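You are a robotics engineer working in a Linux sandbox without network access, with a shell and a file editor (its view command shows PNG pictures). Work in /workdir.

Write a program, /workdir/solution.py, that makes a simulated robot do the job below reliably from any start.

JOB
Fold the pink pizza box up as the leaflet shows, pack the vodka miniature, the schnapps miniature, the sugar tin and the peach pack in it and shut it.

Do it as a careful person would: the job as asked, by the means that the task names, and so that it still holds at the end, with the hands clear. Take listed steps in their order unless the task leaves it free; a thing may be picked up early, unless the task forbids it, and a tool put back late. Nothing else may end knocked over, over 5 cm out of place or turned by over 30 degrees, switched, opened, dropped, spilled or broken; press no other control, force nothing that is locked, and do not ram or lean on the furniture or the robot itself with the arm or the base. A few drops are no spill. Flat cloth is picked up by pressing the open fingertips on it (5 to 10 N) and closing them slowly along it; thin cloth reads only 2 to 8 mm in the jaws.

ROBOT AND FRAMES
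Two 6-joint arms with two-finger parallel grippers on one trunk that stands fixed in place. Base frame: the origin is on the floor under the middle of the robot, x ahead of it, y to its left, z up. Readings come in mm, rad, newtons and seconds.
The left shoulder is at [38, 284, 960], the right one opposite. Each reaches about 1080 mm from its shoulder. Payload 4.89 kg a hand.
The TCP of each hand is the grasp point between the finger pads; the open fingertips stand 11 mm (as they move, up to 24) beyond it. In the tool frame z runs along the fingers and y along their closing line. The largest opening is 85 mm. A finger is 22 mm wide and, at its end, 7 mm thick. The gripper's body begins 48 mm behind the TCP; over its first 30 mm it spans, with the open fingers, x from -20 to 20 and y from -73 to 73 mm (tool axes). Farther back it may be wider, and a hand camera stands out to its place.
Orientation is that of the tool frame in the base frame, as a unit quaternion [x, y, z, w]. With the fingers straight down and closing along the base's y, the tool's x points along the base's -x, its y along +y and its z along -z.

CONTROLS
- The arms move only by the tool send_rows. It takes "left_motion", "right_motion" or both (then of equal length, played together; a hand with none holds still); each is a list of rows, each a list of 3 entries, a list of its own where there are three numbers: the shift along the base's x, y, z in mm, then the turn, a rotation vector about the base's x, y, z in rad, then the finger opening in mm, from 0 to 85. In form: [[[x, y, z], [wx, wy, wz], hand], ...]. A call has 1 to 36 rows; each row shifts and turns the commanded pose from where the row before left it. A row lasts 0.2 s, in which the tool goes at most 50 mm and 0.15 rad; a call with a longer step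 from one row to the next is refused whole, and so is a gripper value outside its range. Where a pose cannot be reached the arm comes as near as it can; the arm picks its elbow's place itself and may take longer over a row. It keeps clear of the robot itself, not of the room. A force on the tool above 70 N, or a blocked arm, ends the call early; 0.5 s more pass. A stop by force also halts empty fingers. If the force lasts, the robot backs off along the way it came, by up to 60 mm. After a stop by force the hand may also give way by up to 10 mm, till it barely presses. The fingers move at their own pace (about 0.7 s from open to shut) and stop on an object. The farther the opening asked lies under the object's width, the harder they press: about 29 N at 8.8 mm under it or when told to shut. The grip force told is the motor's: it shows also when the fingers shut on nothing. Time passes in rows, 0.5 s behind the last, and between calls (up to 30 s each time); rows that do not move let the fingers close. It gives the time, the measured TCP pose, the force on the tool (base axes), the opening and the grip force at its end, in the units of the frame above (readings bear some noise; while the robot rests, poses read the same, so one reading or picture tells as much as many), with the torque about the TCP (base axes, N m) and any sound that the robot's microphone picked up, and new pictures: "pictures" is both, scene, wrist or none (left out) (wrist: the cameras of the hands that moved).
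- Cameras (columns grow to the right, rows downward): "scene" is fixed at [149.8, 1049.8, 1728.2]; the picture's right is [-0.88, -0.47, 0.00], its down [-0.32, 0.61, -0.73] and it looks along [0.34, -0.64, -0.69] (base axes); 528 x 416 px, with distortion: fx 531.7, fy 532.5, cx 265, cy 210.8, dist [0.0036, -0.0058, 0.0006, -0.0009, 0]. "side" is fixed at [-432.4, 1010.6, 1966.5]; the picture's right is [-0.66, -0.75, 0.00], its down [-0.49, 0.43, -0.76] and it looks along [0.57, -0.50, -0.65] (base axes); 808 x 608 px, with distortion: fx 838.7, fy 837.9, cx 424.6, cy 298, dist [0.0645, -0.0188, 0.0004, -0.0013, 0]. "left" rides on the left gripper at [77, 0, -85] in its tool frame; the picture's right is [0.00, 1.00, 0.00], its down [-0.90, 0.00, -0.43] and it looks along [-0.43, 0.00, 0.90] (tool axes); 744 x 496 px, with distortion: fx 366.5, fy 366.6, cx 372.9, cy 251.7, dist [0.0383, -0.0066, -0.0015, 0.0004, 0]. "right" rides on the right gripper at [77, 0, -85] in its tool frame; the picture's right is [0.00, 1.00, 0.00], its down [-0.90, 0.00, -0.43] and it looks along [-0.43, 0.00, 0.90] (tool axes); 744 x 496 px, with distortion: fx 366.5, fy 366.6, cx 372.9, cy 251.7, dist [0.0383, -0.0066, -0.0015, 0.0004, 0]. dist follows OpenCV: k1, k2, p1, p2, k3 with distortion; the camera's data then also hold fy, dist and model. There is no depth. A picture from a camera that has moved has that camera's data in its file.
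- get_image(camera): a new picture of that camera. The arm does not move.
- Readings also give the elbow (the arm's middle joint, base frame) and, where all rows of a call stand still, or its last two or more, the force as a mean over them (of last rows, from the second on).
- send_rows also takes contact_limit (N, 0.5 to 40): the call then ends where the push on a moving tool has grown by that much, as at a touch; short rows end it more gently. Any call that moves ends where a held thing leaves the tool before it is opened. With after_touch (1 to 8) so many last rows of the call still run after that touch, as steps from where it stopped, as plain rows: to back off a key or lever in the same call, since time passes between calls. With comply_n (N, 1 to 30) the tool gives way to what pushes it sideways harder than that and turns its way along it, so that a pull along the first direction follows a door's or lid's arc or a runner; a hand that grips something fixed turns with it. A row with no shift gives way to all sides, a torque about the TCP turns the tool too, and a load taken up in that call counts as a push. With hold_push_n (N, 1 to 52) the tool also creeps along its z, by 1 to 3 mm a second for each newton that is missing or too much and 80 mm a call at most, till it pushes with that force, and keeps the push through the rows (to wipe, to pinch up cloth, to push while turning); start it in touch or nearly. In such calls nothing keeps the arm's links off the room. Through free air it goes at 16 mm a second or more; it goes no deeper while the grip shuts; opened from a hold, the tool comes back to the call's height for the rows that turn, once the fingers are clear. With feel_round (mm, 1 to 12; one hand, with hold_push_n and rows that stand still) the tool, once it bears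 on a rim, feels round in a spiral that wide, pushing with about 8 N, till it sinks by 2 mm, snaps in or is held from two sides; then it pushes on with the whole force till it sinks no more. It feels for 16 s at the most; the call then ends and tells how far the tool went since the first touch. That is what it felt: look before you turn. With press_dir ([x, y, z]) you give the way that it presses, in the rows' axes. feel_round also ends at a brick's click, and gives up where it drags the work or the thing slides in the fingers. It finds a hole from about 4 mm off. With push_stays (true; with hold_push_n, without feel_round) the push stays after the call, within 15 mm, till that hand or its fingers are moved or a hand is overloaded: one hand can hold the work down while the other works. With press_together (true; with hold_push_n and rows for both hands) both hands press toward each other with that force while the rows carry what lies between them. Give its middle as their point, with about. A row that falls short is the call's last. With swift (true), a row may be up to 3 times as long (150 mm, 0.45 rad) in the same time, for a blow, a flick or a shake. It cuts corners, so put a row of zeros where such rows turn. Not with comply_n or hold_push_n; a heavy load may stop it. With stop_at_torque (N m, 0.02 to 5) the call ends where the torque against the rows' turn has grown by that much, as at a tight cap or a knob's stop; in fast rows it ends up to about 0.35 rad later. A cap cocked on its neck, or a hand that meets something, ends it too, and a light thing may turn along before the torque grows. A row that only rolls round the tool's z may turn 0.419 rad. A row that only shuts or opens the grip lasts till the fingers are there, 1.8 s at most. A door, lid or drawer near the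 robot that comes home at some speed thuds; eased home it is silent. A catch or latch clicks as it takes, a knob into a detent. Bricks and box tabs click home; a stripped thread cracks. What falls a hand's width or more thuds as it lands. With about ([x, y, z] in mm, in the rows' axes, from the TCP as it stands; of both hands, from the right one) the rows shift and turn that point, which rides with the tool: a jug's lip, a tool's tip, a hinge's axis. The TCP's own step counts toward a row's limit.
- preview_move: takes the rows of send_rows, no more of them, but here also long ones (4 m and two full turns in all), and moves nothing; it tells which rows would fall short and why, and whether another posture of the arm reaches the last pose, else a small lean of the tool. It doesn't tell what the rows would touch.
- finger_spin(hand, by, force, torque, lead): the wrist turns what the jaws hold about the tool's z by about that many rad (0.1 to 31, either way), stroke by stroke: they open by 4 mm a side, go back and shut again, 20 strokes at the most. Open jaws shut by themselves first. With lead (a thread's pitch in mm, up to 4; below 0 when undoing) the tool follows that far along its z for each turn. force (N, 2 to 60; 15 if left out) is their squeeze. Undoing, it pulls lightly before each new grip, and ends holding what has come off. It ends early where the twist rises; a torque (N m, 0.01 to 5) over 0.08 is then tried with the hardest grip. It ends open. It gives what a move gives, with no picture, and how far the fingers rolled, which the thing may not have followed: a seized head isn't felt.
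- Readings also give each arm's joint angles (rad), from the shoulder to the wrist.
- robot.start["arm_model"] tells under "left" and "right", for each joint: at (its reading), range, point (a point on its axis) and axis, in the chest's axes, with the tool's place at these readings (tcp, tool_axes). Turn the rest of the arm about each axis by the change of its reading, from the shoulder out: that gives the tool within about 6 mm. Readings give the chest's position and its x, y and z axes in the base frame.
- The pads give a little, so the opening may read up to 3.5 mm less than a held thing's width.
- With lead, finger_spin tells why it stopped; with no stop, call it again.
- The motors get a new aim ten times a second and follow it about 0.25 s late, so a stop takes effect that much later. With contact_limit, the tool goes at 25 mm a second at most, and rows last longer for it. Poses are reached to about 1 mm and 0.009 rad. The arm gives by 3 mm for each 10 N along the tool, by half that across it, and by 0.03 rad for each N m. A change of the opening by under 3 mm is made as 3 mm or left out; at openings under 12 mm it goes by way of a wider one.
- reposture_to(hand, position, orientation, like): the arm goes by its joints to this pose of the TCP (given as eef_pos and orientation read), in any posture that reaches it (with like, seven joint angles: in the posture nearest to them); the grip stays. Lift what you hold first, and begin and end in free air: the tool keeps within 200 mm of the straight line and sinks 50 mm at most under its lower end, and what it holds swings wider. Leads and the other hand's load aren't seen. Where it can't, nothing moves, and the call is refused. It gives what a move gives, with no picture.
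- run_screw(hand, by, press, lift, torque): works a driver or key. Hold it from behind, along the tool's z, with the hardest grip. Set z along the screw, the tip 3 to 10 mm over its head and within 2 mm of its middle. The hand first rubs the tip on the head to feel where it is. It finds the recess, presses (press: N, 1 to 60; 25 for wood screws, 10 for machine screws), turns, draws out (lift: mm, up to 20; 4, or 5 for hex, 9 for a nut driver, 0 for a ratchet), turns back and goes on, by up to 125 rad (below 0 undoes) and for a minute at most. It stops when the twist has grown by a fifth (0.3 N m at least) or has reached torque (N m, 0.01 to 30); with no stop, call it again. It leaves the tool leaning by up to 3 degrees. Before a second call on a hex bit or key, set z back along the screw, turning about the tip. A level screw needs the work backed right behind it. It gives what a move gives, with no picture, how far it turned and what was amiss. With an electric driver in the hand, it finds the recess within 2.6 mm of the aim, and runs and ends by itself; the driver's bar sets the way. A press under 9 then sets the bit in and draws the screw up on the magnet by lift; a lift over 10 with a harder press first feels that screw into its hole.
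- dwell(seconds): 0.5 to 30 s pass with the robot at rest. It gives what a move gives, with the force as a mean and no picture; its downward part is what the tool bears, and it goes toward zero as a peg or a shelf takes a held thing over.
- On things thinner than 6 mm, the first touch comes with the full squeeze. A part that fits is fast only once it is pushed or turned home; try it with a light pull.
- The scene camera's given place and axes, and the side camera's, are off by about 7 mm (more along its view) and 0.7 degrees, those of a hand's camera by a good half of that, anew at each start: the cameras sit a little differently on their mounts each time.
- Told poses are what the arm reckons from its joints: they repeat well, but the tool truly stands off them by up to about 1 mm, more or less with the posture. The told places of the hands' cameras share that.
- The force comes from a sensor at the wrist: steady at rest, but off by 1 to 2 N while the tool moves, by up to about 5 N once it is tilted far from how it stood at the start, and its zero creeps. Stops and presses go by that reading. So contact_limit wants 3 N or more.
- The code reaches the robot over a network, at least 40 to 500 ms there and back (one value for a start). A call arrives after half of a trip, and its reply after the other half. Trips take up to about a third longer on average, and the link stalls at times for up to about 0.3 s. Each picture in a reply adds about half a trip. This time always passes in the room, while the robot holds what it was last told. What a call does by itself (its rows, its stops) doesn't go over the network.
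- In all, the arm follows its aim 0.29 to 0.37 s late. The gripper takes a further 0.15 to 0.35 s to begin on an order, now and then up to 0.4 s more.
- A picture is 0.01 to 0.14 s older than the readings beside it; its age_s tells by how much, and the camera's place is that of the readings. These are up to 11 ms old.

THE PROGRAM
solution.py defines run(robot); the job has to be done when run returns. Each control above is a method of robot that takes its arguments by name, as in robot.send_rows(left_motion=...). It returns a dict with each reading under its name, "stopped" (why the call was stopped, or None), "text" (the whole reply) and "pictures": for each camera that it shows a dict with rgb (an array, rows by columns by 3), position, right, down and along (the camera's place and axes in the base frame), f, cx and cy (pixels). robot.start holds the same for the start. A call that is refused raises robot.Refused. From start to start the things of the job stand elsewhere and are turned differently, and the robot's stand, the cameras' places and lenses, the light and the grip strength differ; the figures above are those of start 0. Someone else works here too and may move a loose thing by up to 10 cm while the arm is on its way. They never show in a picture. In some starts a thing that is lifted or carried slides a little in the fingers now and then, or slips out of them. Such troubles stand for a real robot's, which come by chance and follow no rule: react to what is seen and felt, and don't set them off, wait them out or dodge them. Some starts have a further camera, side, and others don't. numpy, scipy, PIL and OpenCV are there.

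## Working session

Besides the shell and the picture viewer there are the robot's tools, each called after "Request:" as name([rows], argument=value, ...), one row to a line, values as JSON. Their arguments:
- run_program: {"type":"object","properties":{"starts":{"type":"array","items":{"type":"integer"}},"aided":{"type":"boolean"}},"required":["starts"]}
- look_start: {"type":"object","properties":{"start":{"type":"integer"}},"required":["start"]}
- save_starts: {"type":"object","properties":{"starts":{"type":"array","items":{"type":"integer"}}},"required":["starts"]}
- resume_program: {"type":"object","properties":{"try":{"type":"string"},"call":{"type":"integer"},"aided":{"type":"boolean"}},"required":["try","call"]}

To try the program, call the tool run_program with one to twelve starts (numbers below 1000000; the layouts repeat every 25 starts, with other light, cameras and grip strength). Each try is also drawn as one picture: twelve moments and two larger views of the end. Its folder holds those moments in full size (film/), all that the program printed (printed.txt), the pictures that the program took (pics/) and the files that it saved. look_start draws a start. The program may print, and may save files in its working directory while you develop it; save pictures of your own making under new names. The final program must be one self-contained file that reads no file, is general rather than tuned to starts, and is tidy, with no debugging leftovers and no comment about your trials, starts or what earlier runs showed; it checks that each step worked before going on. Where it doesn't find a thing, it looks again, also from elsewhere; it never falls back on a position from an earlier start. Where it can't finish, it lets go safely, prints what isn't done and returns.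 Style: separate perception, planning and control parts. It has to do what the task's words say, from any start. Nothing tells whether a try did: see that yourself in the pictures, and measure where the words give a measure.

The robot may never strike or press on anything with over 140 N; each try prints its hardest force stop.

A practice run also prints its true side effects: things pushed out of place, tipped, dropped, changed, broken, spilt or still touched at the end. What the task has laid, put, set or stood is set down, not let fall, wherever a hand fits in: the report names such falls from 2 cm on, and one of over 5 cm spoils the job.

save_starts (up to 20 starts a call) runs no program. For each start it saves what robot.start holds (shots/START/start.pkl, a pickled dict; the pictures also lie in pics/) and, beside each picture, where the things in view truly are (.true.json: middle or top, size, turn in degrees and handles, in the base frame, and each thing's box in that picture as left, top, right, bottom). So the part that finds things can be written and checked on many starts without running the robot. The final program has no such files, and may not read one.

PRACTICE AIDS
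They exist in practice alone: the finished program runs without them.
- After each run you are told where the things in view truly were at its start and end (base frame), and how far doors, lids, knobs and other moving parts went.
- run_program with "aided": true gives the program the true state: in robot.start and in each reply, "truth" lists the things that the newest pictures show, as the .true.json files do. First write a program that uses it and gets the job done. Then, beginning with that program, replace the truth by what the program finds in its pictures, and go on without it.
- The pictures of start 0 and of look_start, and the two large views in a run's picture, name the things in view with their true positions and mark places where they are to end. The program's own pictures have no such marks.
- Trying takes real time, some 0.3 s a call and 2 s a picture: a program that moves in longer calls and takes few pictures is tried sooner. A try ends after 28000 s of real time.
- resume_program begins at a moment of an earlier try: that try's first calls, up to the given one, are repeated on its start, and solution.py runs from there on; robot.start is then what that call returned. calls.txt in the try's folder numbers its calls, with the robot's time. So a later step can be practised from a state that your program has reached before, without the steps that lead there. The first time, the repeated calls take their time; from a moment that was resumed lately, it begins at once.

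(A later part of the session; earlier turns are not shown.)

```bash
cd /workdir && cat src/a_model.py src/b_see.py
```

```text
"""Fold the pizza box from its flat blank, pack the four things into it and shut it.

Lengths are in mm, angles in degrees, forces in N.  The box frame has its origin on the
table under the middle of the box's floor, x toward the right side and y toward the lid.
"""
import re
from collections import namedtuple
from colorsys import rgb_to_hsv
from dataclasses import dataclass, field, replace
from itertools import product

import cv2
import numpy as np
from scipy.ndimage import gaussian_filter1d, map_coordinates
from scipy.optimize import least_squares
from scipy.spatial import KDTree
from scipy.spatial.transform import Rotation

HANDS = ('left', 'right')
UP = np.array([0.0, 0.0, 1.0])


class Failure(Exception):
    """A step did not work."""


# ======================================================================================
# Geometry and the models of the blank and the goods
# ======================================================================================

def vec(x, y, z=0.0):
    return np.array([x, y, z], float)


def heading(azimuth):
    return vec(np.cos(np.radians(azimuth)), np.sin(np.radians(azimuth)))


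def azimuth_of(direction):
    return float(np.degrees(np.arctan2(direction[1], direction[0])))


def turned(degrees):
    """Rotation matrix of a rotation vector given in degrees."""
    return Rotation.from_rotvec(np.radians(degrees)).as_matrix()


Panel = namedtuple('Panel', 'parent hinge outward outline')


def blank_panels():
    """The flat blank.

    A panel folds up from its parent about a line through hinge, across its outward azimuth.
    The floor and the back wall both count from the table, on which the crease between them lies.
    """
    def strip(parent, y0, y1, half0, half1=None):
        half1 = half1 or half0
        return Panel(parent, (0, y0), 90 if y1 > y0 else 270,
                     [(-half0, y0), (half0, y0), (half1, y1), (-half1, y1)])

    panels = {
        'floor': strip(None, 91.5, -91.5, 101.5),
        'front wall': strip('floor', -91.5, -140.7, 103),
        'wall top': strip('front wall', -140.7, -147.4, 98.5),
        'inner wall': strip('wall top', -147.4, -195, 98.5, 96),
        'back wall': strip(None, 91.5, 140.6, 101.5),
        'lid': strip('back wall', 140.6, 313.6, 97),
        'flap': strip('lid', 313.6, 354, 92, 80),
    }
    paired = {
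        'side': ('floor', (101.5, 0), 0, [(101.5, -88.2), (150.5, -88.2), (150.5, 88.2), (101.5, 88.2)]),
        'front ear': ('{} side', (0, -88.2), 270,
                      [(104.5, -88.2), (148.5, -88.2), (148.5, -128), (138.5, -148), (104.5, -148)]),
        'back ear': ('{} side', (0, 88.2), 90,
                     [(104.5, 88.2), (148.5, 88.2), (148.5, 124), (138.5, 144), (104.5, 144)]),
        'tab': ('inner wall', (0, -195), 270, [(40, -195), (73, -195), (71, -198), (42, -198)]),
        'wing': ('lid', (97, 0), 0, [(97, 147), (105, 148.5), (115, 154), (123, 163), (131, 176),
                                     (138, 191), (138, 291), (97, 306)]),
    }
    for side, sign in (('right', 1), ('left', -1)):
        for name, (parent, (hx, hy), outward, outline) in paired.items():
            panels[f'{side} {name}'] = Panel(parent.format(side), (sign * hx, hy), (90 + sign * (outward - 90)) % 360,
                                             [(sign * x, y) for x, y in outline])
    return panels


PANELS = blank_panels()
CARD = 3.0              # thickness of the card; the creases lie at half of it
SHUT = 177.5            # swing of the lid, up from the table and over, from which on it counts as shut

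# Where the searches for the blank and for the wall are centred; the table's height is then measured.
WORK_AREA, WALL_AREA = vec(700, 100, 740), vec(1000, -230)

# How the front stands when it is let go after each stage of its folding, and how else it may stand.
FRONT = 'front wall', 'wall top', 'inner wall'
LIFTED, BENT_OVER, ROLLED_IN = (
    {**dict(zip(FRONT, folds)), 'left front ear': ears, 'right front ear': ears}
    for *folds, ears in ((24, 27, 2, 83), (46, 64, 4, 84), (89.5, 88, 91, 90)))
PART_FOLDED = [dict(zip(FRONT, (wall, *bends))) for wall in range(0, 71, 10)
               for bends in ((0, 0), (20, 0), (40, 5), (60, 10), (60, 40))]


@dataclass
class Frame:
    """A level frame on the table."""
    origin: np.ndarray
    yaw: float

    def place(self, point):
        """A point of this frame in the base frame."""
        return self.origin + np.asarray(point, float) @ turned(UP * self.yaw).T

    def local(self, point):
        return (np.asarray(point, float) - self.origin) @ turned(UP * self.yaw)


@dataclass
class Box(Frame):
    """Where the box stands and how far each crease is folded."""
    angles: dict = field(default_factory=dict)

    def folded(self, angles):
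        return replace(self, angles={**self.angles, **angles})

    def fold(self, *panels):
        """How far the panels are folded, all told."""
        return sum(self.angles.get(panel, 0) for panel in panels)

    def contains(self, point):
        return bool(np.all(np.abs(self.local(point)[:2]) < (101.5, 91.5)))

    def frames(self):
        """For each panel, the rotation and shift from the flat blank to the base frame."""
        frames = {None: (turned(UP * self.yaw), self.origin)}
        for name, panel in PANELS.items():
            rotation, shift = frames[panel.parent]
            if self.angles.get(name):
                hinge = vec(*panel.hinge, CARD / 2)
                fold = turned(heading(panel.outward - 90) * self.angles[name])
                rotation, shift = rotation @ fold, shift + rotation @ (hinge - fold @ hinge)
            frames[name] = rotation, shift
        return [frames[name] for name in PANELS]

    def carry(self, panel_numbers, points):
        """Points of the flat blank, each on the panel with the given number, in the base frame."""
        rotations, shifts = map(np.array, zip(*self.frames()))
        return np.einsum('nij,...nj->...ni', rotations[panel_numbers], points) + shifts[panel_numbers]


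def prism(outline, bottom, top):
    return [(x, sign * y, z) for x, y in outline for sign in (-1, 1) for z in (bottom, top)]


# hull: corners, the long axis along x; hues: the range of its colour; grip: x of the grip point;
# turns: the turns under which it can be gripped; slot: its place in the box; spin: the hand's there.
Kind = namedtuple('Kind', 'hull hues width grip turns slot spin')
BOTTLE = np.array(prism([(-47, 19), (-44, 22), (20, 22)], 5, 16) + prism([(-45, 18), (18, 18)], 0, 21)
                  + prism([(47, 6.5)], 4.5, 16.5))
TIN = np.array(prism([26.5 * heading(angle)[:2] for angle in range(0, 181, 15)], 1, 19.5))
CARTON = np.array(prism([(-37.5, 24), (37.5, 24)], 0, 20))
GOODS = {
    'vodka miniature': Kind(BOTTLE, (18, 45), 44, -9, (0, 180), vec(-36, 40), 180),
    'schnapps miniature': Kind(BOTTLE, (-15, 18), 44, -9, (0, 180), vec(-38.5, -24), 180),
    'sugar tin': Kind(TIN, (-60, 15), 53, 0, range(0, 360, 15), vec(45, 45), 205),
    'peach pack': Kind(CARTON, (32, 65), 48, 0, (0, 180), vec(48, -25), 180),
}


@dataclass
class Thing(Frame):
    """One of the goods as it lies on the table."""
    name: str

    @property
    def kind(self):
        return GOODS[self.name]


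@dataclass
class Wall:
    """The wall at the table's right end."""
    normal: np.ndarray
    offset: float

    def distance(self, points):
        return points @ self.normal - self.offset


# ======================================================================================
# Perception
# ======================================================================================

class View:
    """A picture with its camera.  mount is the camera's error: a shift and a turn in its own axes."""

    def __init__(self, camera, picture, mount=np.zeros(6)):
        self.camera = camera
        self.mount = mount
        self.rgb = cv2.GaussianBlur(np.asarray(picture['rgb'], np.float32), (0, 0), 0.8)
        self.told_position = np.array(picture['position'], float)
        self.told_axes = Rotation.from_matrix(np.c_[picture['right'], picture['down'], picture['along']]).as_matrix()
        self.focal = np.array([picture['f'], picture.get('fy', picture['f'])])
        self.centre = np.array([picture['cx'], picture['cy']])
        self.distortion = picture.get('dist', [0] * 5)
        red, green, blue = np.moveaxis(self.rgb, 2, 0)
        glare = np.maximum(green - 150, 0) / 1000       # overexposed card turns white
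        pinkness = (red + blue - 2 * green) / (red + blue + 2 * green + 80) + glare
        self.pinkness = cv2.morphologyEx(pinkness, cv2.MORPH_CLOSE, cv2.getStructuringElement(cv2.MORPH_ELLIPSE, (9, 9)))
        self.brightness = self.rgb.max(axis=2)

    def pose(self, mount=None):
        mount = self.mount if mount is None else mount
        return self.told_position + self.told_axes @ mount[:3], self.told_axes @ turned(mount[3:])

    def project(self, points, mount=None):
        position, axes = self.pose(mount)
        local = (points - position) @ axes
        x, y = np.moveaxis(np.clip(local[..., :2] / np.maximum(local[..., 2:], 1), -20, 20), -1, 0)
        k1, k2, p1, p2, k3 = self.distortion
        r2 = np.minimum(x * x + y * y, 2.5)
        radial = 1 + r2 * (k1 + r2 * (k2 + r2 * k3)) + 2 * (p1 * y + p2 * x)
        return np.stack([x * radial + p2 * r2, y * radial + p1 * r2], -1) * self.focal + self.centre

    def on_level(self, pixels, height):
        """Where the pixels' rays meet a level plane."""
        position, axes = self.pose()
        plain = cv2.undistortPoints(((pixels - self.centre) / self.focal)[:, None], np.eye(3), np.array(self.distortion, float))
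        rays = np.c_[plain[:, 0], np.ones(len(plain))] @ axes.T
        return position + rays * (height - position[2]) / np.minimum(rays[:, 2:], -0.05)

    def from_above(self, image, points):
        """The image resampled at a grid of points of the room; NaN where the picture ends."""
        pixels = self.project(points).astype(np.float32)
        return cv2.remap(image, pixels, None, cv2.INTER_LINEAR, borderValue=(np.nan,) * 4)


def sample(image, pixels):
    return map_coordinates(image, [pixels[..., 1], pixels[..., 0]], order=1, cval=np.nan)


def level_grid(centre, half, cell):
    """A square, level grid of points: rows run along y, columns along x."""
    x, y = np.meshgrid(*[np.arange(-half, half + cell / 2, cell)] * 2)
    return centre + np.stack([x, y, np.zeros_like(x)], -1)


def rim_points(spacing=5.0):
    """Points along the rims of all panels: panel numbers, places, directions, and which lie on creases."""
    numbers, places, directions = [], [], []
    for number, panel in enumerate(PANELS.values()):
        corners = [vec(x, y, CARD / 2) for x, y in panel.outline]
        for a, b in zip(corners, corners[1:] + corners[:1]):
            length = np.linalg.norm(b - a)
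            count = int(length / spacing)
            for k in range(1, count):
                numbers.append(number)
                places.append(a + (b - a) * k / count)
                directions.append((b - a) / length)
    owners = [sum(abs(cv2.pointPolygonTest(np.float32(panel.outline), place[:2], True)) < 0.1 for panel in PANELS.values())
              for place in places]
    return np.array(numbers), np.array(places), np.array(directions), np.array(owners) > 1


RIM = rim_points()
Outline = namedtuple('Outline', 'panels points pixels normals')


def silhouette(box, view):
    mask = np.zeros(view.pinkness.shape, np.uint8)
    for panel, (rotation, shift) in zip(PANELS.values(), box.frames()):
        corners = np.array([(x, y, z) for x, y in panel.outline for z in (0, CARD)]) @ rotation.T + shift
        cv2.fillConvexPoly(mask, cv2.convexHull(np.round(view.project(corners) * 8).astype(np.int32)), 1, shift=3)
    return mask.astype(np.float32)


def expected_outline(box, view):
    """The rim points that should part card from background in the picture, with outward normals."""
    numbers, places, directions, on_crease = RIM
    rim = box.carry(numbers, np.array([places, places + directions, places + UP]))
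    middle, ahead, upper = view.project(rim)
    normals = (ahead - middle)[:, ::-1] * [1, -1]
    normals /= np.linalg.norm(normals, axis=1, keepdims=True) + 1e-9
    mask = silhouette(box, view)
    step = sum(sample(mask, middle - k * normals) - sample(mask, middle + k * normals) for k in (5, 9)) / 2
    normals *= np.sign(np.nan_to_num(step))[:, None]
    seen_face = np.sign(np.sum((rim[2] - rim[0]) * (view.pose()[0] - rim[0]), axis=1))
    outer_face = np.sign(np.sum((upper - middle) * normals, axis=1))
    points = places + np.outer(np.where(on_crease, outer_face, seen_face), UP * CARD / 2)       # cut edges are not pink
    keep = np.abs(step) > 0.95
    numbers, points = numbers[keep], points[keep]
    return Outline(numbers, points, view.project(box.carry(numbers, points)), normals[keep])


def seen_outline(box, view, span):
    """The expected outline, moved onto the card's edge where one shows within span pixels."""
    expected = expected_outline(box, view)
    offsets = np.arange(-span - 4, span + 4.1, 0.5)
    lines = expected.pixels[:, None] + offsets[:, None] * expected.normals[:, None]
    along = expected.normals[:, None, ::-1] * [1, -1]
    profiles = np.mean([sample(view.pinkness, lines + k * along) for k in (-2, 0, 2)], axis=0)
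    profiles = np.minimum(profiles, 0.13)
    slopes = np.nan_to_num(-gaussian_filter1d(profiles, 2.0, axis=1, order=1))
    best = 8 + np.argmax(slopes[:, 8:-8], axis=1)
    rows = np.arange(len(best))
    before, peak, after = (slopes[rows, best + k] for k in (-1, 0, 1))
    shift = offsets[best] + 0.25 * (after - before) / np.maximum(2 * peak - before - after, 1e-9)
    inside, outside = profiles[rows, best - 8], profiles[rows, best + 8]
    keep = ((peak >= np.maximum(before, after)) & (inside > 0.04) & (inside - outside > 0.035)
            & (sample(view.brightness, lines[rows, best + 8]) > 50))
    pixels = expected.pixels + shift[:, None] * expected.normals
    return Outline(expected.panels[keep], expected.points[keep], pixels[keep], expected.normals[keep])


def outline_errors(box, view, outline, mount=None):
    pixels = view.project(box.carry(outline.panels, outline.points), mount)
    return np.sum((pixels - outline.pixels) * outline.normals, axis=1)


def agreement(box, view):
    """The share of the expected outline that the picture bears out, where the dark hands don't hide it."""
    in_sight = np.sum(sample(view.brightness, expected_outline(box, view).pixels) > 65)
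    return len(seen_outline(box, view, 2).panels) / max(in_sight, 60)


def prior(deviations):
    """The deviations as many small errors, which a robust loss does not discount."""
    return np.repeat(deviations, 100) / 10


def fit_box(box, view):
    """Fit the box's place and the angles of its folded panels to a picture."""
    free = [name for name, angle in box.angles.items() if angle]
    scales = np.array([3, 3, 1] + [5] * len(free), float)

    def changed(x):
        dx, dy, dyaw, *folds = x * scales
        moved = replace(box, origin=box.origin + vec(dx, dy), yaw=box.yaw + dyaw)
        return moved.folded({name: box.angles[name] + fold for name, fold in zip(free, folds)})

    def errors(x, outline):
        return np.concatenate([prior(x), outline_errors(changed(x), view, outline)])

    x = np.zeros(len(scales))
    for span in (14, 7, 3):
        outline = seen_outline(changed(x), view, span)
        x = least_squares(errors, x, args=(outline,), loss='cauchy', f_scale=span / 4, max_nfev=15).x
    return changed(x)


def calibrate(box, views, height_doubt):
    """Fit the flat blank's place, the table's height and each camera's mount to several views."""
    cameras = sorted({view.camera for view in views})
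    scales = np.array([30, 30, height_doubt, 10] + ([2.5] * 3 + [0.25] * 3) * len(cameras))

    def changed(x):
        values = x * scales
        return (replace(box, origin=box.origin + values[:3], yaw=box.yaw + values[3]),
                dict(zip(cameras, values[4:].reshape(-1, 6))))

    def errors(x, outlines):
        moved, mounts = changed(x)
        return np.concatenate([3.3 * prior(x)] + [outline_errors(moved, view, outline, mounts[view.camera])
                                                  for view, outline in zip(views, outlines)])

    x = np.zeros(len(scales))
    for span in (20, 10, 5, 3):
        outlines = [seen_outline(changed(x)[0], view, span) for view in views]
        x = least_squares(errors, x, args=(outlines,), loss='soft_l1', f_scale=span / 4, max_nfev=15).x
        for view in views:
            view.mount = changed(x)[1][view.camera]
    return changed(x)


def search_box(box, views, half, turns, cell=5.0):
    """The place within half of the box's present one, turned by one of turns, that best fits the pictures."""
    radius = 380
    grid = level_grid(box.origin, half + radius, cell)
    slopes = np.zeros(grid.shape[:2] + (2,), np.float32)
    for view in views:
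        pinkness = view.from_above(np.clip(view.pinkness, 0, 0.11), grid)
        slopes += np.nan_to_num(np.stack(np.gradient(pinkness), -1))
    slopes = cv2.GaussianBlur(slopes, (0, 0), 1.2)
    eye = views[0].pose()[0]
    shadows = []
    for panel, (rotation, shift) in zip(PANELS.values(), box.frames()):
        rays = np.array([vec(x, y) for x, y in panel.outline]) @ rotation.T + shift - eye
        shadows.append(eye + rays * (box.origin[2] - eye[2]) / np.minimum(rays[:, 2:], -20) - box.origin)
    found = []
    for turn in turns:
        shape = np.zeros((int(2 * radius / cell) + 1,) * 2, np.uint8)
        for shadow in shadows:
            corners = ((shadow @ turned(UP * turn).T)[:, :2] + radius) / cell
            cv2.fillPoly(shape, [np.round(corners * 8).astype(np.int32)], 1, shift=3)
        template = np.stack(np.gradient(shape.astype(np.float32)), -1)
        _, score, _, (column, row) = cv2.minMaxLoc(cv2.matchTemplate(slopes, template, cv2.TM_CCORR))
        found.append((score, column * cell - half, row * cell - half, turn))
    _, dx, dy, turn = max(found)
    return replace(box, origin=box.origin + vec(dx, dy), yaw=box.yaw + turn)


def relocate(box, view):
    """The box where the picture shows it, also if it has been moved a long way."""
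    rough = search_box(box, [view], 130, range(-30, 31, 3))
    near, far = fit_box(box, view), fit_box(search_box(rough, [view], 40, range(-6, 7, 2)), view)
    return far if agreement(far, view) > agreement(near, view) + 0.2 else near


def likeliest(box, view, changes):
    """The box with the changed angles that cover the picture's pink best, unless its edges fit better as it is."""
    evidence = np.clip((view.pinkness - 0.05) / 0.03, -1, 1) * (view.brightness > 60)

    def merit(change):
        surprise = sum(abs(angle - box.angles.get(name, 0)) for name, angle in change.items())
        return np.sum(silhouette(box.folded(change), view) * evidence) - 10 * surprise

    change = max([{}, *changes], key=merit)
    if not change:
        return box
    return max(box.folded(change), box, key=lambda each: agreement(fit_box(each, view), view))


def find_wall(views, table, cell=4.0):
    """The wall at the table's right end: the line on the table's level where beige turns into grey."""
    centre = WALL_AREA + UP * table
    grid = level_grid(centre, 400, cell)
    slopes = np.zeros(grid.shape)
    for view in views:
        red, green, blue = np.moveaxis(view.rgb, 2, 0)
        plain = (view.brightness > 50) & (np.abs(red - green) < 0.2 * green)
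        warmth = np.where(plain, (red + green - 2 * blue) / (red + green + 2 * blue + 1), np.nan)
        by_y, by_x = np.gradient(cv2.GaussianBlur(view.from_above(warmth, grid), (7, 7), 1.5))
        slopes[..., :2] += np.clip(np.nan_to_num(np.stack([by_x, by_y], -1)), -0.02, 0.02)
    found = []
    for azimuth in range(60, 170):
        normal = heading(azimuth)
        steps, edges = np.histogram((grid - centre) @ normal, np.arange(-300, 301, cell), weights=slopes @ normal)
        steps = gaussian_filter1d(steps, 1.0)
        found.append((steps.min(), azimuth, centre @ normal + edges[steps.argmin()] + cell / 2))
    _, azimuth, offset = min(found)
    return Wall(heading(azimuth), offset)


def patches(view):
    """Contours and hues of the patches that stand out from the grey table or from the pink card."""
    grey = (view.brightness > 60) & (view.rgb.min(axis=2) > 0.75 * view.brightness) & (view.pinkness < 0.04)
    cast = np.median(view.rgb[grey], axis=0) if grey.any() else np.ones(3)
    balanced = view.rgb * cast.mean() / cast
    red, green, blue = np.moveaxis(balanced, 2, 0)
    redness = (red - np.minimum(green, blue)) / (red + 30) * (red > 45)
    yellowness = (green - blue) / (red + 30)
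    masks = [redness > 0.11, redness > 0.2, (redness > 0.15) & (red > 100)]
    masks += [(redness > 0.11) & (yellowness + redness / 4 > level) for level in (0.07, 0.12)]
    for level in range(150, 241, 15):       # the tin's lid is bright, and white where it glares
        masks += [red > level, (red > level) | (redness > 0.11)]
    for mask in masks:
        mask = cv2.morphologyEx(mask.astype(np.uint8), cv2.MORPH_CLOSE, np.ones((3, 3), np.uint8))
        for contour in cv2.findContours(mask, cv2.RETR_LIST, cv2.CHAIN_APPROX_SIMPLE)[0]:
            pixels, area = contour[:, 0].astype(float), cv2.contourArea(contour)
            whole = pixels.min() > 1 and np.all(pixels < np.array(mask.shape[::-1]) - 2)
            if whole and area > max(300, 0.85 * cv2.contourArea(cv2.convexHull(contour))):
                inside = cv2.drawContours(np.zeros_like(mask), [contour], 0, 1, cv2.FILLED)
                hue, saturation, value = rgb_to_hsv(*cv2.mean(balanced, inside)[:3])
                if saturation > 0.04 and value > 0.8 * cast.mean():
                    yield pixels, (hue * 360 + 180) % 360 - 180


def fit_thing(name, view, pixels, table):
    """The thing's pose that best explains a contour, and the misfit that remains."""
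    directions = np.array([heading(azimuth) for azimuth in range(0, 360, 10)]).T
    eye = view.pose()[0]
    contour = view.on_level(pixels, table + 10)
    (x, y), (width, length), turn = cv2.minAreaRect(contour[:, :2].astype(np.float32))
    if not (35 < min(width, length) and max(width, length) < 130):
        return np.inf, None

    def errors(pose):
        rays = Frame(vec(*pose[:2], table), pose[2]).place(GOODS[name].hull) - eye
        shadow = eye + rays * (table + 10 - eye[2]) / rays[:, 2:]
        return np.max(shadow @ directions, axis=0) - np.max(contour @ directions, axis=0)

    fit = min((least_squares(errors, [x, y, turn + quarter], max_nfev=12) for quarter in range(0, 360, 90)),
              key=lambda fit: fit.cost)
    return np.sqrt(np.mean(fit.fun ** 2)), Thing(vec(*fit.x[:2], table), fit.x[2], name)


def find_things(view, table, ignored):
    """The goods that show whole in the picture, by name, but for those at the ignored places."""
    fits = [fit_thing(name, view, pixels, table) for pixels, hue in patches(view)
            for name, kind in GOODS.items() if kind.hues[0] <= hue < kind.hues[1]]
    return {thing.name: thing for misfit, thing in sorted(fits, key=lambda fit: -fit[0])
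            if misfit < 2.2 and all(np.linalg.norm(thing.origin - place) > 25 for place in ignored)}
```

```bash
cd /workdir && cat src/c_plan.py
```

```text
# ======================================================================================
# Planning
# ======================================================================================

SHOULDERS = {'left': vec(60, 420, 960), 'right': vec(60, -420, 960)}
PARKING = {'left': vec(380, 620), 'right': vec(420, -150)}
FINGERS_DOWN = np.diag([1.0, -1.0, -1.0])
WIDE = 85.0             # the largest opening
CLEAR = 110.0           # height of the fingertips on the way from one place to another


def tool_rotation(spin, roll, pitch):
    return Rotation.from_euler('ZXY', [spin, -roll, pitch], degrees=True).as_matrix() @ FINGERS_DOWN


def tool_angles(rotation):
    """The inverse of tool_rotation."""
    spin, roll, pitch = Rotation.from_matrix(rotation @ FINGERS_DOWN).as_euler('ZXY', degrees=True)
    return wrist_spin(spin), -roll, pitch


def wrist_spin(spin):
    """The spin within the one turn that the wrist can make."""
    return (spin - 10) % 360 + 10


@dataclass(frozen=True)
class Aim:
    """A pose of a hand.

    point is the middle between the fingertips or, if finger is given, the inner edge of
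    the fingertip that lies toward that azimuth.  spin is the azimuth of the camera's side.
    The wrist leans toward the camera by pitch and along the closing line by roll.
    """
    point: np.ndarray
    spin: float
    opening: float = 0.0
    finger: float = None
    roll: float = 0.0
    pitch: float = 0.0

    def leaning(self, angle, toward):
        pitch, roll, _ = heading(toward - self.spin) * angle
        return replace(self, roll=self.roll + roll, pitch=self.pitch + pitch)

    def at(self, point):
        return replace(self, point=point)

    def shifted(self, shift):
        return self.at(self.point + shift)

    def at_height(self, height):
        return self.at(vec(*self.point[:2], height))

    def backed(self, distance):
        """The aim drawn back along the fingers."""
        return self.shifted(-distance * self.rotation()[:, 2])

    def opened(self, opening):
        return replace(self, opening=opening)

    def placed(self, frame):
        """An aim of the given frame in the base frame."""
        return replace(self, point=frame.place(self.point), spin=wrist_spin(self.spin + frame.yaw),
                       finger=None if self.finger is None else self.finger + frame.yaw)

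    def angles(self):
        return np.array([self.spin, self.roll, self.pitch])

    def rotation(self):
        return tool_rotation(*self.angles())

    def tip(self):
        """Where point lies in the tool frame; the fingers swing forward as they close."""
        side = 0 if self.finger is None else np.sign(np.sin(np.radians(self.spin - self.finger)))
        return vec(0, side * self.opening / 2, np.sqrt(57.15 ** 2 - (self.opening / 2 - 5.5) ** 2) - 33)

    def tcp(self):
        return self.point - self.rotation() @ self.tip()


def forearm_end(hand, aim):
    """Where the forearm meets the wrist when the hand is at the aim."""
    side = 1 if hand == 'left' else -1
    along_tool = aim.rotation()[:, 2]
    wrist = aim.tcp() - 242 * along_tool
    outward = wrist - SHOULDERS[hand]
    skew = np.degrees(np.arcsin(min(1, 134 / np.hypot(*outward[:2]))))
    shoulder_axis = heading(azimuth_of(outward) + side * skew + 90)
    link = np.cross(shoulder_axis, along_tool)
    return wrist + 100 * link / np.linalg.norm(link) + side * 134 * shoulder_axis


def relief(hand, aim, wall):
    """The azimuth toward which the wrist has to lean before the arm can take the aim; None if it need not."""
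    end = forearm_end(hand, aim)
    stretch = np.linalg.norm(end - SHOULDERS[hand])
    if not 200 <= stretch <= 800:
        return azimuth_of(SHOULDERS[hand] - aim.point) + 180 * (stretch < 200)
    return azimuth_of(wall.normal) if wall.distance(end) < 65 else None


def reachable(hand, aim, wall):
    """The aim, leaning as far as the arm's reach and the wall need.

    An aim for one finger only leans about the closing line, which keeps the pad in its
    plane, and rises by as much as the fingertip's corner sinks.
    """
    for _ in range(130):
        toward = relief(hand, aim, wall)
        if toward is None:
            return aim if aim.finger is None else aim.shifted(UP * corner_sink(aim.pitch))
        aim = aim.leaning(0.5, toward if aim.finger is None else aim.spin + 180 * round((toward - aim.spin) / 180))
    raise Failure(f'the {hand} hand does not reach {aim.point.round()}')


def corner_sink(pitch):
    return 11 * abs(np.sin(np.radians(pitch)))


Pose = namedtuple('Pose', 'tcp angles opening')


def blend(start, end, share):
    """Tool angles between two others.  The lean changes evenly as seen from the room."""
    spin = start[0] + share * (end[0] - start[0])
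    first, last = (turned(UP * (angles[0] - spin)) @ vec(angles[2], angles[1]) for angles in (start, end))
    pitch, roll, _ = first + share * (last - first)
    return np.array([spin, roll, pitch])


def spread(start, aims, step):
    """One pose for each row on the way through the aims, the fingertips going straight."""
    poses = [start]
    for aim in aims:
        tcp, angles, _ = poses[-1]
        point = tcp + tool_rotation(*angles) @ aim.tip()
        shift = aim.point - point
        swing = np.degrees(np.linalg.norm((aim.rotation() - tool_rotation(*angles))[:, 2]))
        count = int(max(np.linalg.norm(shift) / step, np.hypot(aim.spin - angles[0], swing) / 7)) + 1
        for share in np.arange(1, count + 1) / count:
            between = blend(angles, aim.angles(), share)
            poses.append(Pose(point + share * shift - tool_rotation(*between) @ aim.tip(), between, aim.opening))
    return poses[1:]


OVERVIEWS = [Aim(WORK_AREA + vec(-50, 150, 330), 180, WIDE), Aim(WORK_AREA + vec(-100, 50, 280), 250, WIDE)]
SURVEY = {
    'left': [Aim(vec(20, -60, 150), 90, WIDE), Aim(vec(0, 200, 240), 90, WIDE), Aim(vec(-30, 230, 120), 180, WIDE),
             Aim(vec(0, 200, 130), 270, WIDE), Aim(vec(0, 30, 250), 200, WIDE)],
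    'right': [Aim(vec(-60, -120, 130), 90, WIDE), Aim(vec(-60, 20, 240), 110, WIDE), Aim(vec(-70, -60, 120), 180, WIDE),
              Aim(vec(-60, -110, 220), 270, WIDE), Aim(vec(-90, 90, 120), 270, WIDE)],
}
BOX_LOOKOUT = Aim(vec(-30, 0, 165), 180, WIDE)
FRONT_LOOKOUT = Aim(vec(0, -110, 130), 180, 30)
LID_LOOKOUT = Aim(vec(-170, 50, 220), 180, WIDE, pitch=40)


@dataclass(frozen=True)
class Crease:
    """A crease that lies on the table, with a panel of the given length beyond it, and how the hand stands there."""
    point: np.ndarray
    outward: float
    length: float
    spin: float
    pitch: float = 0.0

    def within_reach(self, hand, box, wall):
        """The hand either upright or leaning well: a fingertip that leans only a little rides up over the card's edge."""
        needed = round(reachable(hand, self.aim(0, -7).placed(box), wall).pitch, 1)
        return replace(self, pitch=np.sign(needed) * max(abs(needed), 8))

    def aim(self, angle, inset, opening=WIDE):
        """The fingertip under the panel, inset from its free edge, when it is folded by angle."""
        cos, sin, _ = heading(angle)
        radius, half = self.length - inset, CARD / 2
        point = self.point + heading(self.outward) * (radius * cos + half * sin) + UP * (half + radius * sin - half * cos)
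        return Aim(point, self.spin, opening, self.outward, pitch=self.pitch).leaning(3.5, self.outward)

    def arc(self, count, angles, insets, openings=WIDE):
        """count aims; angles, insets and openings are each one value or a pair of first and last."""
        values = (np.linspace(*np.broadcast_to(value, 2), count) for value in (angles, insets, openings))
        return [self.aim(*each) for each in zip(*values)]


FLAP_CREASE = Crease(vec(0, 313.6), 90, 40.4, 180)
FINGER_CORNERS = np.array([(x * a, y * b, z) for x, y, z in ((11, 7, 0), (10, 14, -8), (10, 14, -22))
                           for a in (-1, 1) for b in (-1, 1)])


def touching(aim, direction):
    """The aim, moved so that the shut fingers end at its point in the given direction."""
    return aim.shifted(-direction * np.max(FINGER_CORNERS @ aim.rotation().T @ direction))


def ear_sweep(side, end, spin, angles):
    """Shut fingers at the outer face of the ear in the corner with the signs side (x) and end (y)."""
    aims = []
    for angle in angles:
        cos, sin, _ = heading(angle)
        inward = vec(-side * cos, -end * sin)
        point = vec(side * (103 - 42 * sin), end * (88.2 + 42 * cos), np.interp(angle, [30, 85], [23, 29]))
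        aims.append(touching(Aim(point - inward * CARD / 2, spin).leaning(6, 90 - 50 * side), inward))
    return aims


def holder(box, hand, point, away, lean):
    """Shut fingers on the card that lean about away, so as to leave room for the other hand."""
    shoulder = azimuth_of(box.local(SHOULDERS[hand]) - point)
    return Aim(point + UP * CARD, away + np.clip((shoulder - away + 180) % 360 - 180, -25, 25), pitch=lean)


def lid_angles(swing, set_in_lid=0.0):
    """How the back wall and the lid share the lid's swing up from the table, given the fold that stays in the lid."""
    wall = np.interp(swing - set_in_lid, [0, 36, 110], [0, 30, 90])
    return {'back wall': wall, 'lid': swing - wall}


def lid_point(swing, along, inside, x=0.0, set_in_lid=0.0):
    """A point along the lid from its hinge and inside of it."""
    hinge = vec(91.5, CARD / 2) + 49.1 * heading(lid_angles(swing, set_in_lid)['back wall'])
    y, z, _ = hinge + along * heading(swing) + inside * heading(swing + 90)
    return vec(x, y, z)


def behind_flap(swing):
    """One finger under the flap, which is only bent a little."""
    point = lid_point(swing, np.interp(swing, [0, 30], [202, 191]), 4)
    opening, lean = np.interp(swing, [55, 100], [WIDE, 45]), np.interp(swing, [40, 115], [30, 8])
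    return Aim(point, 180, opening, 90).leaning(lean, 90)


def onto_lid(aim):
    """The way on which the fingers take the raised lid down to the table, where they end at the aim."""
    hinge = vec(aim.point[0], 91.5)
    return [aim.at(hinge + turned(vec(angle, 0)) @ (aim.point - hinge)).leaning(min(angle, 40) / 2, 270)
            for angle in range(58, 3, -6)]


def behind_lid(swing, set_in_lid=0.0):
    """One finger on the lid's outside, the other ahead of the flap."""
    along = np.interp(swing, [15, 70, 100, 140], [161, 146, 138, 124])
    point = lid_point(swing, along, np.interp(swing, [15, 65], [-16, -CARD / 2]), 60, set_in_lid)
    return Aim(point, 180, WIDE, 90).leaning(np.interp(swing, [40, 100, 150], [30, 10, 2]), 90)


def tucking(swing, fold):
    """One fingertip on the lid and one on its flap.  The hand rolls as the flap folds, so that neither has to slide."""
    aim = behind_lid(swing)
    along, inside, _ = vec(173, 0) + 24 * heading(fold) + CARD / 2 * heading(fold - 90)
    _, y, z = aim.point - lid_point(swing, along, inside)
    return Aim(aim.point, 180, np.hypot(y, z), 90).leaning(azimuth_of((y, z)), 270)


def inner_finger(*places):
    """Aims at the front wall for the finger on the box's inside; each place is its y, its z and the opening."""
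    return [Aim(vec(0, y, z), 180, opening, 90) for y, z, opening in places]


def over_the_top(bend):
    """Shut fingers, which cannot curl, push the front wall upright and bend its top over.

    The more the top is bent already, the tighter their arc.  They end it straight down,
    so as not to wedge the wall in between the sides.
    """
    radius = np.interp(bend, [20, 31, 60], [86, 75, 62])
    arc = [vec(-98.5, CARD / 2) + radius * heading(angle) for angle in range(130, 49, -10)]
    return inner_finger((-205, 38, 0), (-175, 44, 0), *((min(y, -62), max(z, 55), 0) for y, z, _ in arc), (-61, 55, 0))


# The fingers open on the inner wall's end, so that one backs the front wall while the other rolls the inner wall down.
ASTRIDE = inner_finger(*((-55, 55, opening) for opening in (12, 12, 12, *range(12, 55, 3), 54, 54)), (-55, 48, 54))
DOWN_THE_INSIDE = inner_finger((-51, 43, 48), (-49.3, 37.7, 44), (-51.7, 31.5, 41), (-54.5, 27, 38), (-57.7, 23, 35),
                               (-62, 18.5, 31), (-67, 16, 26), (-72, 16, 21), (-77, 17, 16))
# An inner wall that has sprung back would slip away under the fingers: the outer one sets the front wall upright first.
FROM_BEHIND = [Aim(vec(0, y, z), 180, opening, 270).leaning(lean, 270) for y, z, opening, lean in (
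    (-138, 27, WIDE, 35), (-125, 30, WIDE, 35), (-99, 42, WIDE, 35), *[(-99, 42, 54, 35)] * 5, (-99, 43, 50, 15))]


def lookouts(box, wall):
    """Aims, in the base frame, from which the right hand sees the table beside the wall, and then the box's inside."""
    inland = np.cross(wall.normal, UP)
    foot = box.origin - wall.distance(box.origin) * wall.normal
    over_table = [Aim(foot + depth * inland + distance * wall.normal + UP * 280, wrist_spin(azimuth_of(-inland)), WIDE)
                  for depth, distance in ((-60, 250), (60, 200), (-160, 200), (60, 370), (-160, 400), (-30, 540))]
    over_box = [Aim(vec(x, y, 150), spin, WIDE) for x, y, spin in ((50, 0, 180), (0, -50, 90), (0, 50, 270))]
    return over_table + [aim.placed(box) for aim in over_box]


def room_for_hand(aim, wall, obstacles):
    """The least room about spheres that stand for the fingers, the links between them, the knuckles and the camera."""
    half, tip = aim.opening / 2, aim.tip()[2]
    one_side = [(-5, half + 7, tip - 7, 8), (5, half + 7, tip - 7, 8), (0, half + 7, tip - 30, 11),
                (0, half - 8, tip - 40, 10), (0, half + 17, tip - 56, 16), (0, 54, -70, 19), (77, 25, -95, 20)]
    spheres = np.array([(x, sign * y, z, radius) for x, y, z, radius in one_side for sign in (-1, 1)])
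    centres = aim.tcp() + spheres[:, :3] @ aim.rotation().T
    return np.min(np.minimum(obstacles.query(centres)[0], wall.distance(centres) - 20) - spheres[:, 3])


def surface_points(thing):
    hull = thing.kind.hull
    between = [share * hull[:, None] + (1 - share) * hull for share in (0, 0.25, 0.5)]
    return thing.place(np.unique(np.round(np.reshape(between, (-1, 3)) / 3), axis=0) * 3)


def obstacles_for(thing, box, things):
    """The box, with the walls under its rims, and the other goods as a tree of points."""
    walls = [box.carry(*RIM[:2]) - UP * depth for depth in range(0, 49, 6)]
    others = [surface_points(other) for other in things.values() if other.name != thing.name]
    return KDTree(np.concatenate(walls + others))


def transfers(thing, box, wall, obstacles):
    """The ways to pack the thing: their merit, the aim to take it (base frame) and to put it down (box frame)."""
    kind = thing.kind
    for pitch, turn in product(range(0, 31, 5), kind.turns):
        height = 6 + corner_sink(pitch)
        point = kind.slot + vec(-kind.grip * heading(turn)[0], 0, CARD + height)
        put = Aim(point, kind.spin, kind.width - 5, pitch=pitch)
        if not 50 <= wrist_spin(thing.yaw + turn) <= 330 or relief('right', put.placed(box), wall) is not None:
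            continue
        for roll in (0, -4, 4, -8, 8):
            take = Aim(vec(kind.grip, 0, height + 3), turn, kind.width + 16, None, roll, pitch).placed(thing)
            room = room_for_hand(take, wall, obstacles) if relief('right', take, wall) is None else 0
            if room > 1:
                yield min(room, 10) - pitch / 4 - abs(roll) - abs(take.spin - 210) / 60, take, put


def best_transfer(thing, box, wall, obstacles):
    """The aims to take the thing and to put it down; nothing if the hand can't get at it."""
    return max(transfers(thing, box, wall, obstacles), key=lambda way: way[0], default=())[1:]


def carrying(start, end, wall):
    """Aims between two others that keep the held thing level, or else lift it by as much as its end dips."""
    aims = []
    for share in np.linspace(0, 1, 11)[1:]:
        spin, roll, pitch = start.angles() + share * (end.angles() - start.angles())
        level = Aim(start.point + share * (end.point - start.point), spin, end.opening, None, roll, pitch)
        aim = reachable('right', level, wall)
        aims.append(aim.shifted(UP * np.hypot(aim.pitch - end.pitch, aim.roll)))
    return aims


def on_top_of(thing, toward, wall, obstacles):
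    """Shut fingers on the thing's top: turned, and off its middle toward an azimuth, if they need room."""
    middle = thing.place(vec(thing.kind.grip, 0, 20))
    aims = [touching(reachable('right', Aim(middle + offset * heading(toward), azimuth_of(wall.normal) + turn), wall), -UP)
            for offset, turn in product((0, 8), (0, 30, 60, 90, 120, -30))]
    return max(aims, key=lambda aim: min(room_for_hand(aim, wall, obstacles), 8))


def best_slide(thing, box, wall, obstacles):
    """A short slide, well clear of the rest, to where the thing can be taken: the fingers' aim and the shift."""
    inland = np.cross(wall.normal, UP)
    points = surface_points(thing)
    options = []
    for distance, azimuth in product((40, 60, 80, 110, 140, 180, 240), range(0, 360, 20)):
        shift = distance * heading(azimuth)
        on_table = shift @ inland >= 0 or (thing.origin + shift - box.origin) @ inland > -100
        rooms = [obstacles.query(points + share * shift)[0].min() for share in (0.2, 0.4, 0.6, 0.8, 1)]
        if on_table and min(rooms) > 5:
            merit = min(*rooms, 20) + min(rooms[-1], 30) + 10 * heading(azimuth) @ (wall.normal - inland) - distance / 3
            options.append((merit, distance, azimuth))
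    for _, distance, azimuth in sorted(options, reverse=True):
        ends = (replace(thing, origin=thing.origin + length * heading(azimuth)) for length in (distance - 15, distance))
        if all(any(transfers(end, box, wall, obstacles)) for end in ends):
            return on_top_of(thing, azimuth, wall, obstacles), distance * heading(azimuth)
    raise Failure(f'the hand cannot get at the {thing.name}')
```

```bash
cd /workdir && cat src/d_control.py
```

```text
# ======================================================================================
# Control
# ======================================================================================

def row_between(a, b):
    turn = Rotation.from_matrix(tool_rotation(*b.angles) @ tool_rotation(*a.angles).T).as_rotvec()
    return [(b.tcp - a.tcp).tolist(), turn.tolist(), float(b.opening)]


class Arms:
    """The two hands, moved through aims in the base frame."""

    def __init__(self, robot):
        self.robot = robot
        self.reading = robot.start
        self.clicks = 0
        self.wall = None
        self.commanded = {hand: self.measured(hand, WIDE) for hand in HANDS}

    def measured(self, hand, opening):
        rotation = Rotation.from_quat(self.reading[f'{hand}_orientation']).as_matrix()
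        return Pose(np.array(self.reading[f'{hand}_eef_pos'], float), np.array(tool_angles(rotation)), opening)

    def force(self, hand):
        return np.array(self.reading[f'{hand}_force'], float)

    def width(self, hand):
        return self.reading[f'{hand}_grip_width']

    def holds(self, hand):
        """Whether something keeps the jaws wider than they were asked to be."""
        return self.width(hand) > 1 and self.reading[f'{hand}_finger_force'] > 5

    def present(self, hand, finger=None):
        """The aim that the hand was last given."""
        tcp, (spin, roll, pitch), opening = self.commanded[hand]
        aim = Aim(tcp, spin, opening, finger, roll, pitch)
        return aim.shifted(aim.rotation() @ aim.tip())

    def resync(self, hand):
        self.commanded[hand] = self.measured(hand, self.commanded[hand].opening)

    def note(self, reply):
        self.reading = reply
        self.clicks += sum(line.count('click') for line in reply['text'].splitlines() if line.startswith('heard'))

    def move(self, hand, aims, step=40.0, rest=0, **options):
        """Go through the aims by step mm a row, then rest for some rows.  Tells whether a touch ended it."""
        poses = spread(self.commanded[hand], [reachable(hand, aim, self.wall) for aim in aims], step)
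        poses += (poses[-1:] or [self.commanded[hand]]) * rest
        while poses:
            batch = poses[:36]
            rows = [row_between(a, b) for a, b in zip([self.commanded[hand]] + batch, batch)]
            self.note(self.robot.send_rows(**{f'{hand}_motion': rows}, **options))
            text, done = self.reading['text'], len(batch)
            self.commanded[hand] = batch[-1]
            if self.reading['stopped'] or 'out of reach' in text:
                self.resync(hand)
                if 'as much as was asked' in text:
                    return True
                if 'held thing left' not in text:
                    raise Failure(f"the {hand} arm fell short: {self.reading['stopped'] or 'out of reach'}")
                done = int(re.search(r'stopped in row (\d+)', text)[1]) - 1
            poses = poses[done:]
        return False

    def travel(self, hand, aims, step=40.0):
        """A move that ends in free air, where the measured pose is the commanded one."""
        self.move(hand, aims, step, rest=2)
        self.resync(hand)

    def press(self, hand, aims, direction, force, rest=0, **options):
        """A move during which the hand keeps pushing along direction."""
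        self.move(hand, aims, rest=rest, hold_push_n=force, press_dir=direction.tolist(), **options)
        pose = self.commanded[hand]
        stiffness = 2.0 if abs(direction[2]) > 0.5 else 3.3
        crept = self.measured(hand, pose.opening).tcp - self.force(hand) / stiffness - pose.tcp
        self.commanded[hand] = pose._replace(tcp=pose.tcp + direction * (crept @ direction))

    def grip(self, hand, opening, rest=2):
        """Move the fingers alone."""
        self.commanded[hand] = self.commanded[hand]._replace(opening=opening)
        self.move(hand, [], rest=rest)

    def wait(self, seconds):
        self.note(self.robot.dwell(seconds=seconds))

    def picture(self, camera):
        return self.robot.get_image(camera=camera)['pictures'][camera]


class Bench:
    """The robot at the table: it keeps track of the box and the goods, and moves in the box frame."""

    def __init__(self, robot):
        self.arms = Arms(robot)
        self.box = Box(WORK_AREA, 0)
        self.mounts = {}
        self.things = {}
        self.packed = {}        # places in the box frame

    @property
    def table(self):
        return self.box.origin[2]

    def placed(self, aims):
        return [aim.placed(self.box) for aim in aims]

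    def move(self, hand, aims, **options):
        return self.arms.move(hand, self.placed(aims), **options)

    def travel(self, hand, aims, **options):
        self.arms.travel(hand, self.placed(aims), **options)

    def press(self, hand, aims, direction, force, **options):
        self.arms.press(hand, self.placed(aims), turned(UP * self.box.yaw) @ direction, force, **options)

    def fingertips(self, hand):
        """Where the fingertips are measured to be."""
        aim = self.arms.present(hand)
        return self.box.local(self.arms.measured(hand, aim.opening).tcp + aim.point - aim.tcp())

    def touch_down(self, hand, aim, margin):
        """Lower the hand onto what should lie at the aim.  Tells how much higher that is."""
        self.travel(hand, [aim.shifted(UP * margin)])
        if not self.move(hand, [aim.shifted(-UP * margin)], step=2, contact_limit=3):
            raise Failure('the fingers found no surface under them')
        target = reachable(hand, aim.placed(self.box), self.arms.wall)
        return self.arms.present(hand, target.finger).point[2] - target.point[2]

    def view(self, camera):
        return View(camera, self.arms.picture(camera), self.mounts.get(camera, np.zeros(6)))

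    def view_from(self, hand, aim):
        self.travel(hand, [aim])
        return self.view(hand)

    def look(self, hand, aim, changes=()):
        """Bring the box's place up to date and choose among the changed angles.  Tells the fitted angles."""
        view = self.view_from(hand, aim)
        self.box = likeliest(self.box, view, changes)
        fitted = fit_box(self.box, view)
        self.box = replace(fitted, angles=self.box.angles)
        return fitted.angles

    def find_box(self, hand, aim, slack=0):
        """Look for the box from the aim, and if need be from higher up.  A shift within slack is not believed."""
        for rise in (0, 0, 60, 120, 120):
            view = self.view_from(hand, aim.shifted(UP * rise))
            found = relocate(self.box, view)
            shift = np.linalg.norm(found.origin - self.box.origin)
            if agreement(found, view) > 0.5:
                if shift > slack:
                    self.box = replace(found, angles=self.box.angles)
                if shift < 12:
                    return
        raise Failure('the box was not found')

    def box_seen_in_place(self):
        """Whether the scene camera, which an arm may block, shows the box where it is believed to be."""
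        view = self.view('scene')
        found = relocate(self.box, view)
        return agreement(found, view) > 0.4 and np.linalg.norm(found.origin - self.box.origin) < 10

    def hold(self, hand, aim, force, way_in=(), slack=0):
        """Press the box onto the table with shut fingers, without dragging it, and leave the hand there."""
        way = [*way_in, touching(aim, -UP).shifted(UP * 2)]
        above = way[0].shifted(UP * CLEAR)
        self.find_box(hand, above, slack)
        self.travel(hand, [above, *way])
        free = self.arms.force(hand)
        self.arms.press(hand, [], -UP, force, rest=7, push_stays=True)
        drag = (self.arms.force(hand) - free) * vec(1, 1)
        self.arms.press(hand, [self.arms.present(hand).shifted(drag / 3.5)], -UP, force, rest=3, push_stays=True)
        if abs(self.fingertips(hand)[2] - aim.point[2]) > 12:
            raise Failure(f'the {hand} hand does not rest on the box')

    def park(self, hand):
        """Set down what the hand holds, draw it back and take it out of the way."""
        arms = self.arms
        if arms.holds(hand):
            arms.move(hand, [arms.present(hand).at_height(self.table)], step=4, contact_limit=4)
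            arms.grip(hand, min(WIDE, arms.width(hand) + 15))
        unloaded = arms.present(hand).shifted(UP * max(arms.force(hand)[2], 0) / 2)
        parked = Aim(PARKING[hand] + UP * (self.table + 200), np.clip(unloaded.spin, 90, 330), WIDE)
        if np.linalg.norm(parked.point - unloaded.point) > 10:
            arms.travel(hand, [unloaded, unloaded.backed(100), parked])

    def clear_hands(self):
        """Park both hands, the one that holds the box last."""
        for hand in sorted(HANDS, key=lambda hand: self.arms.force(hand)[2]):
            self.park(hand)
```

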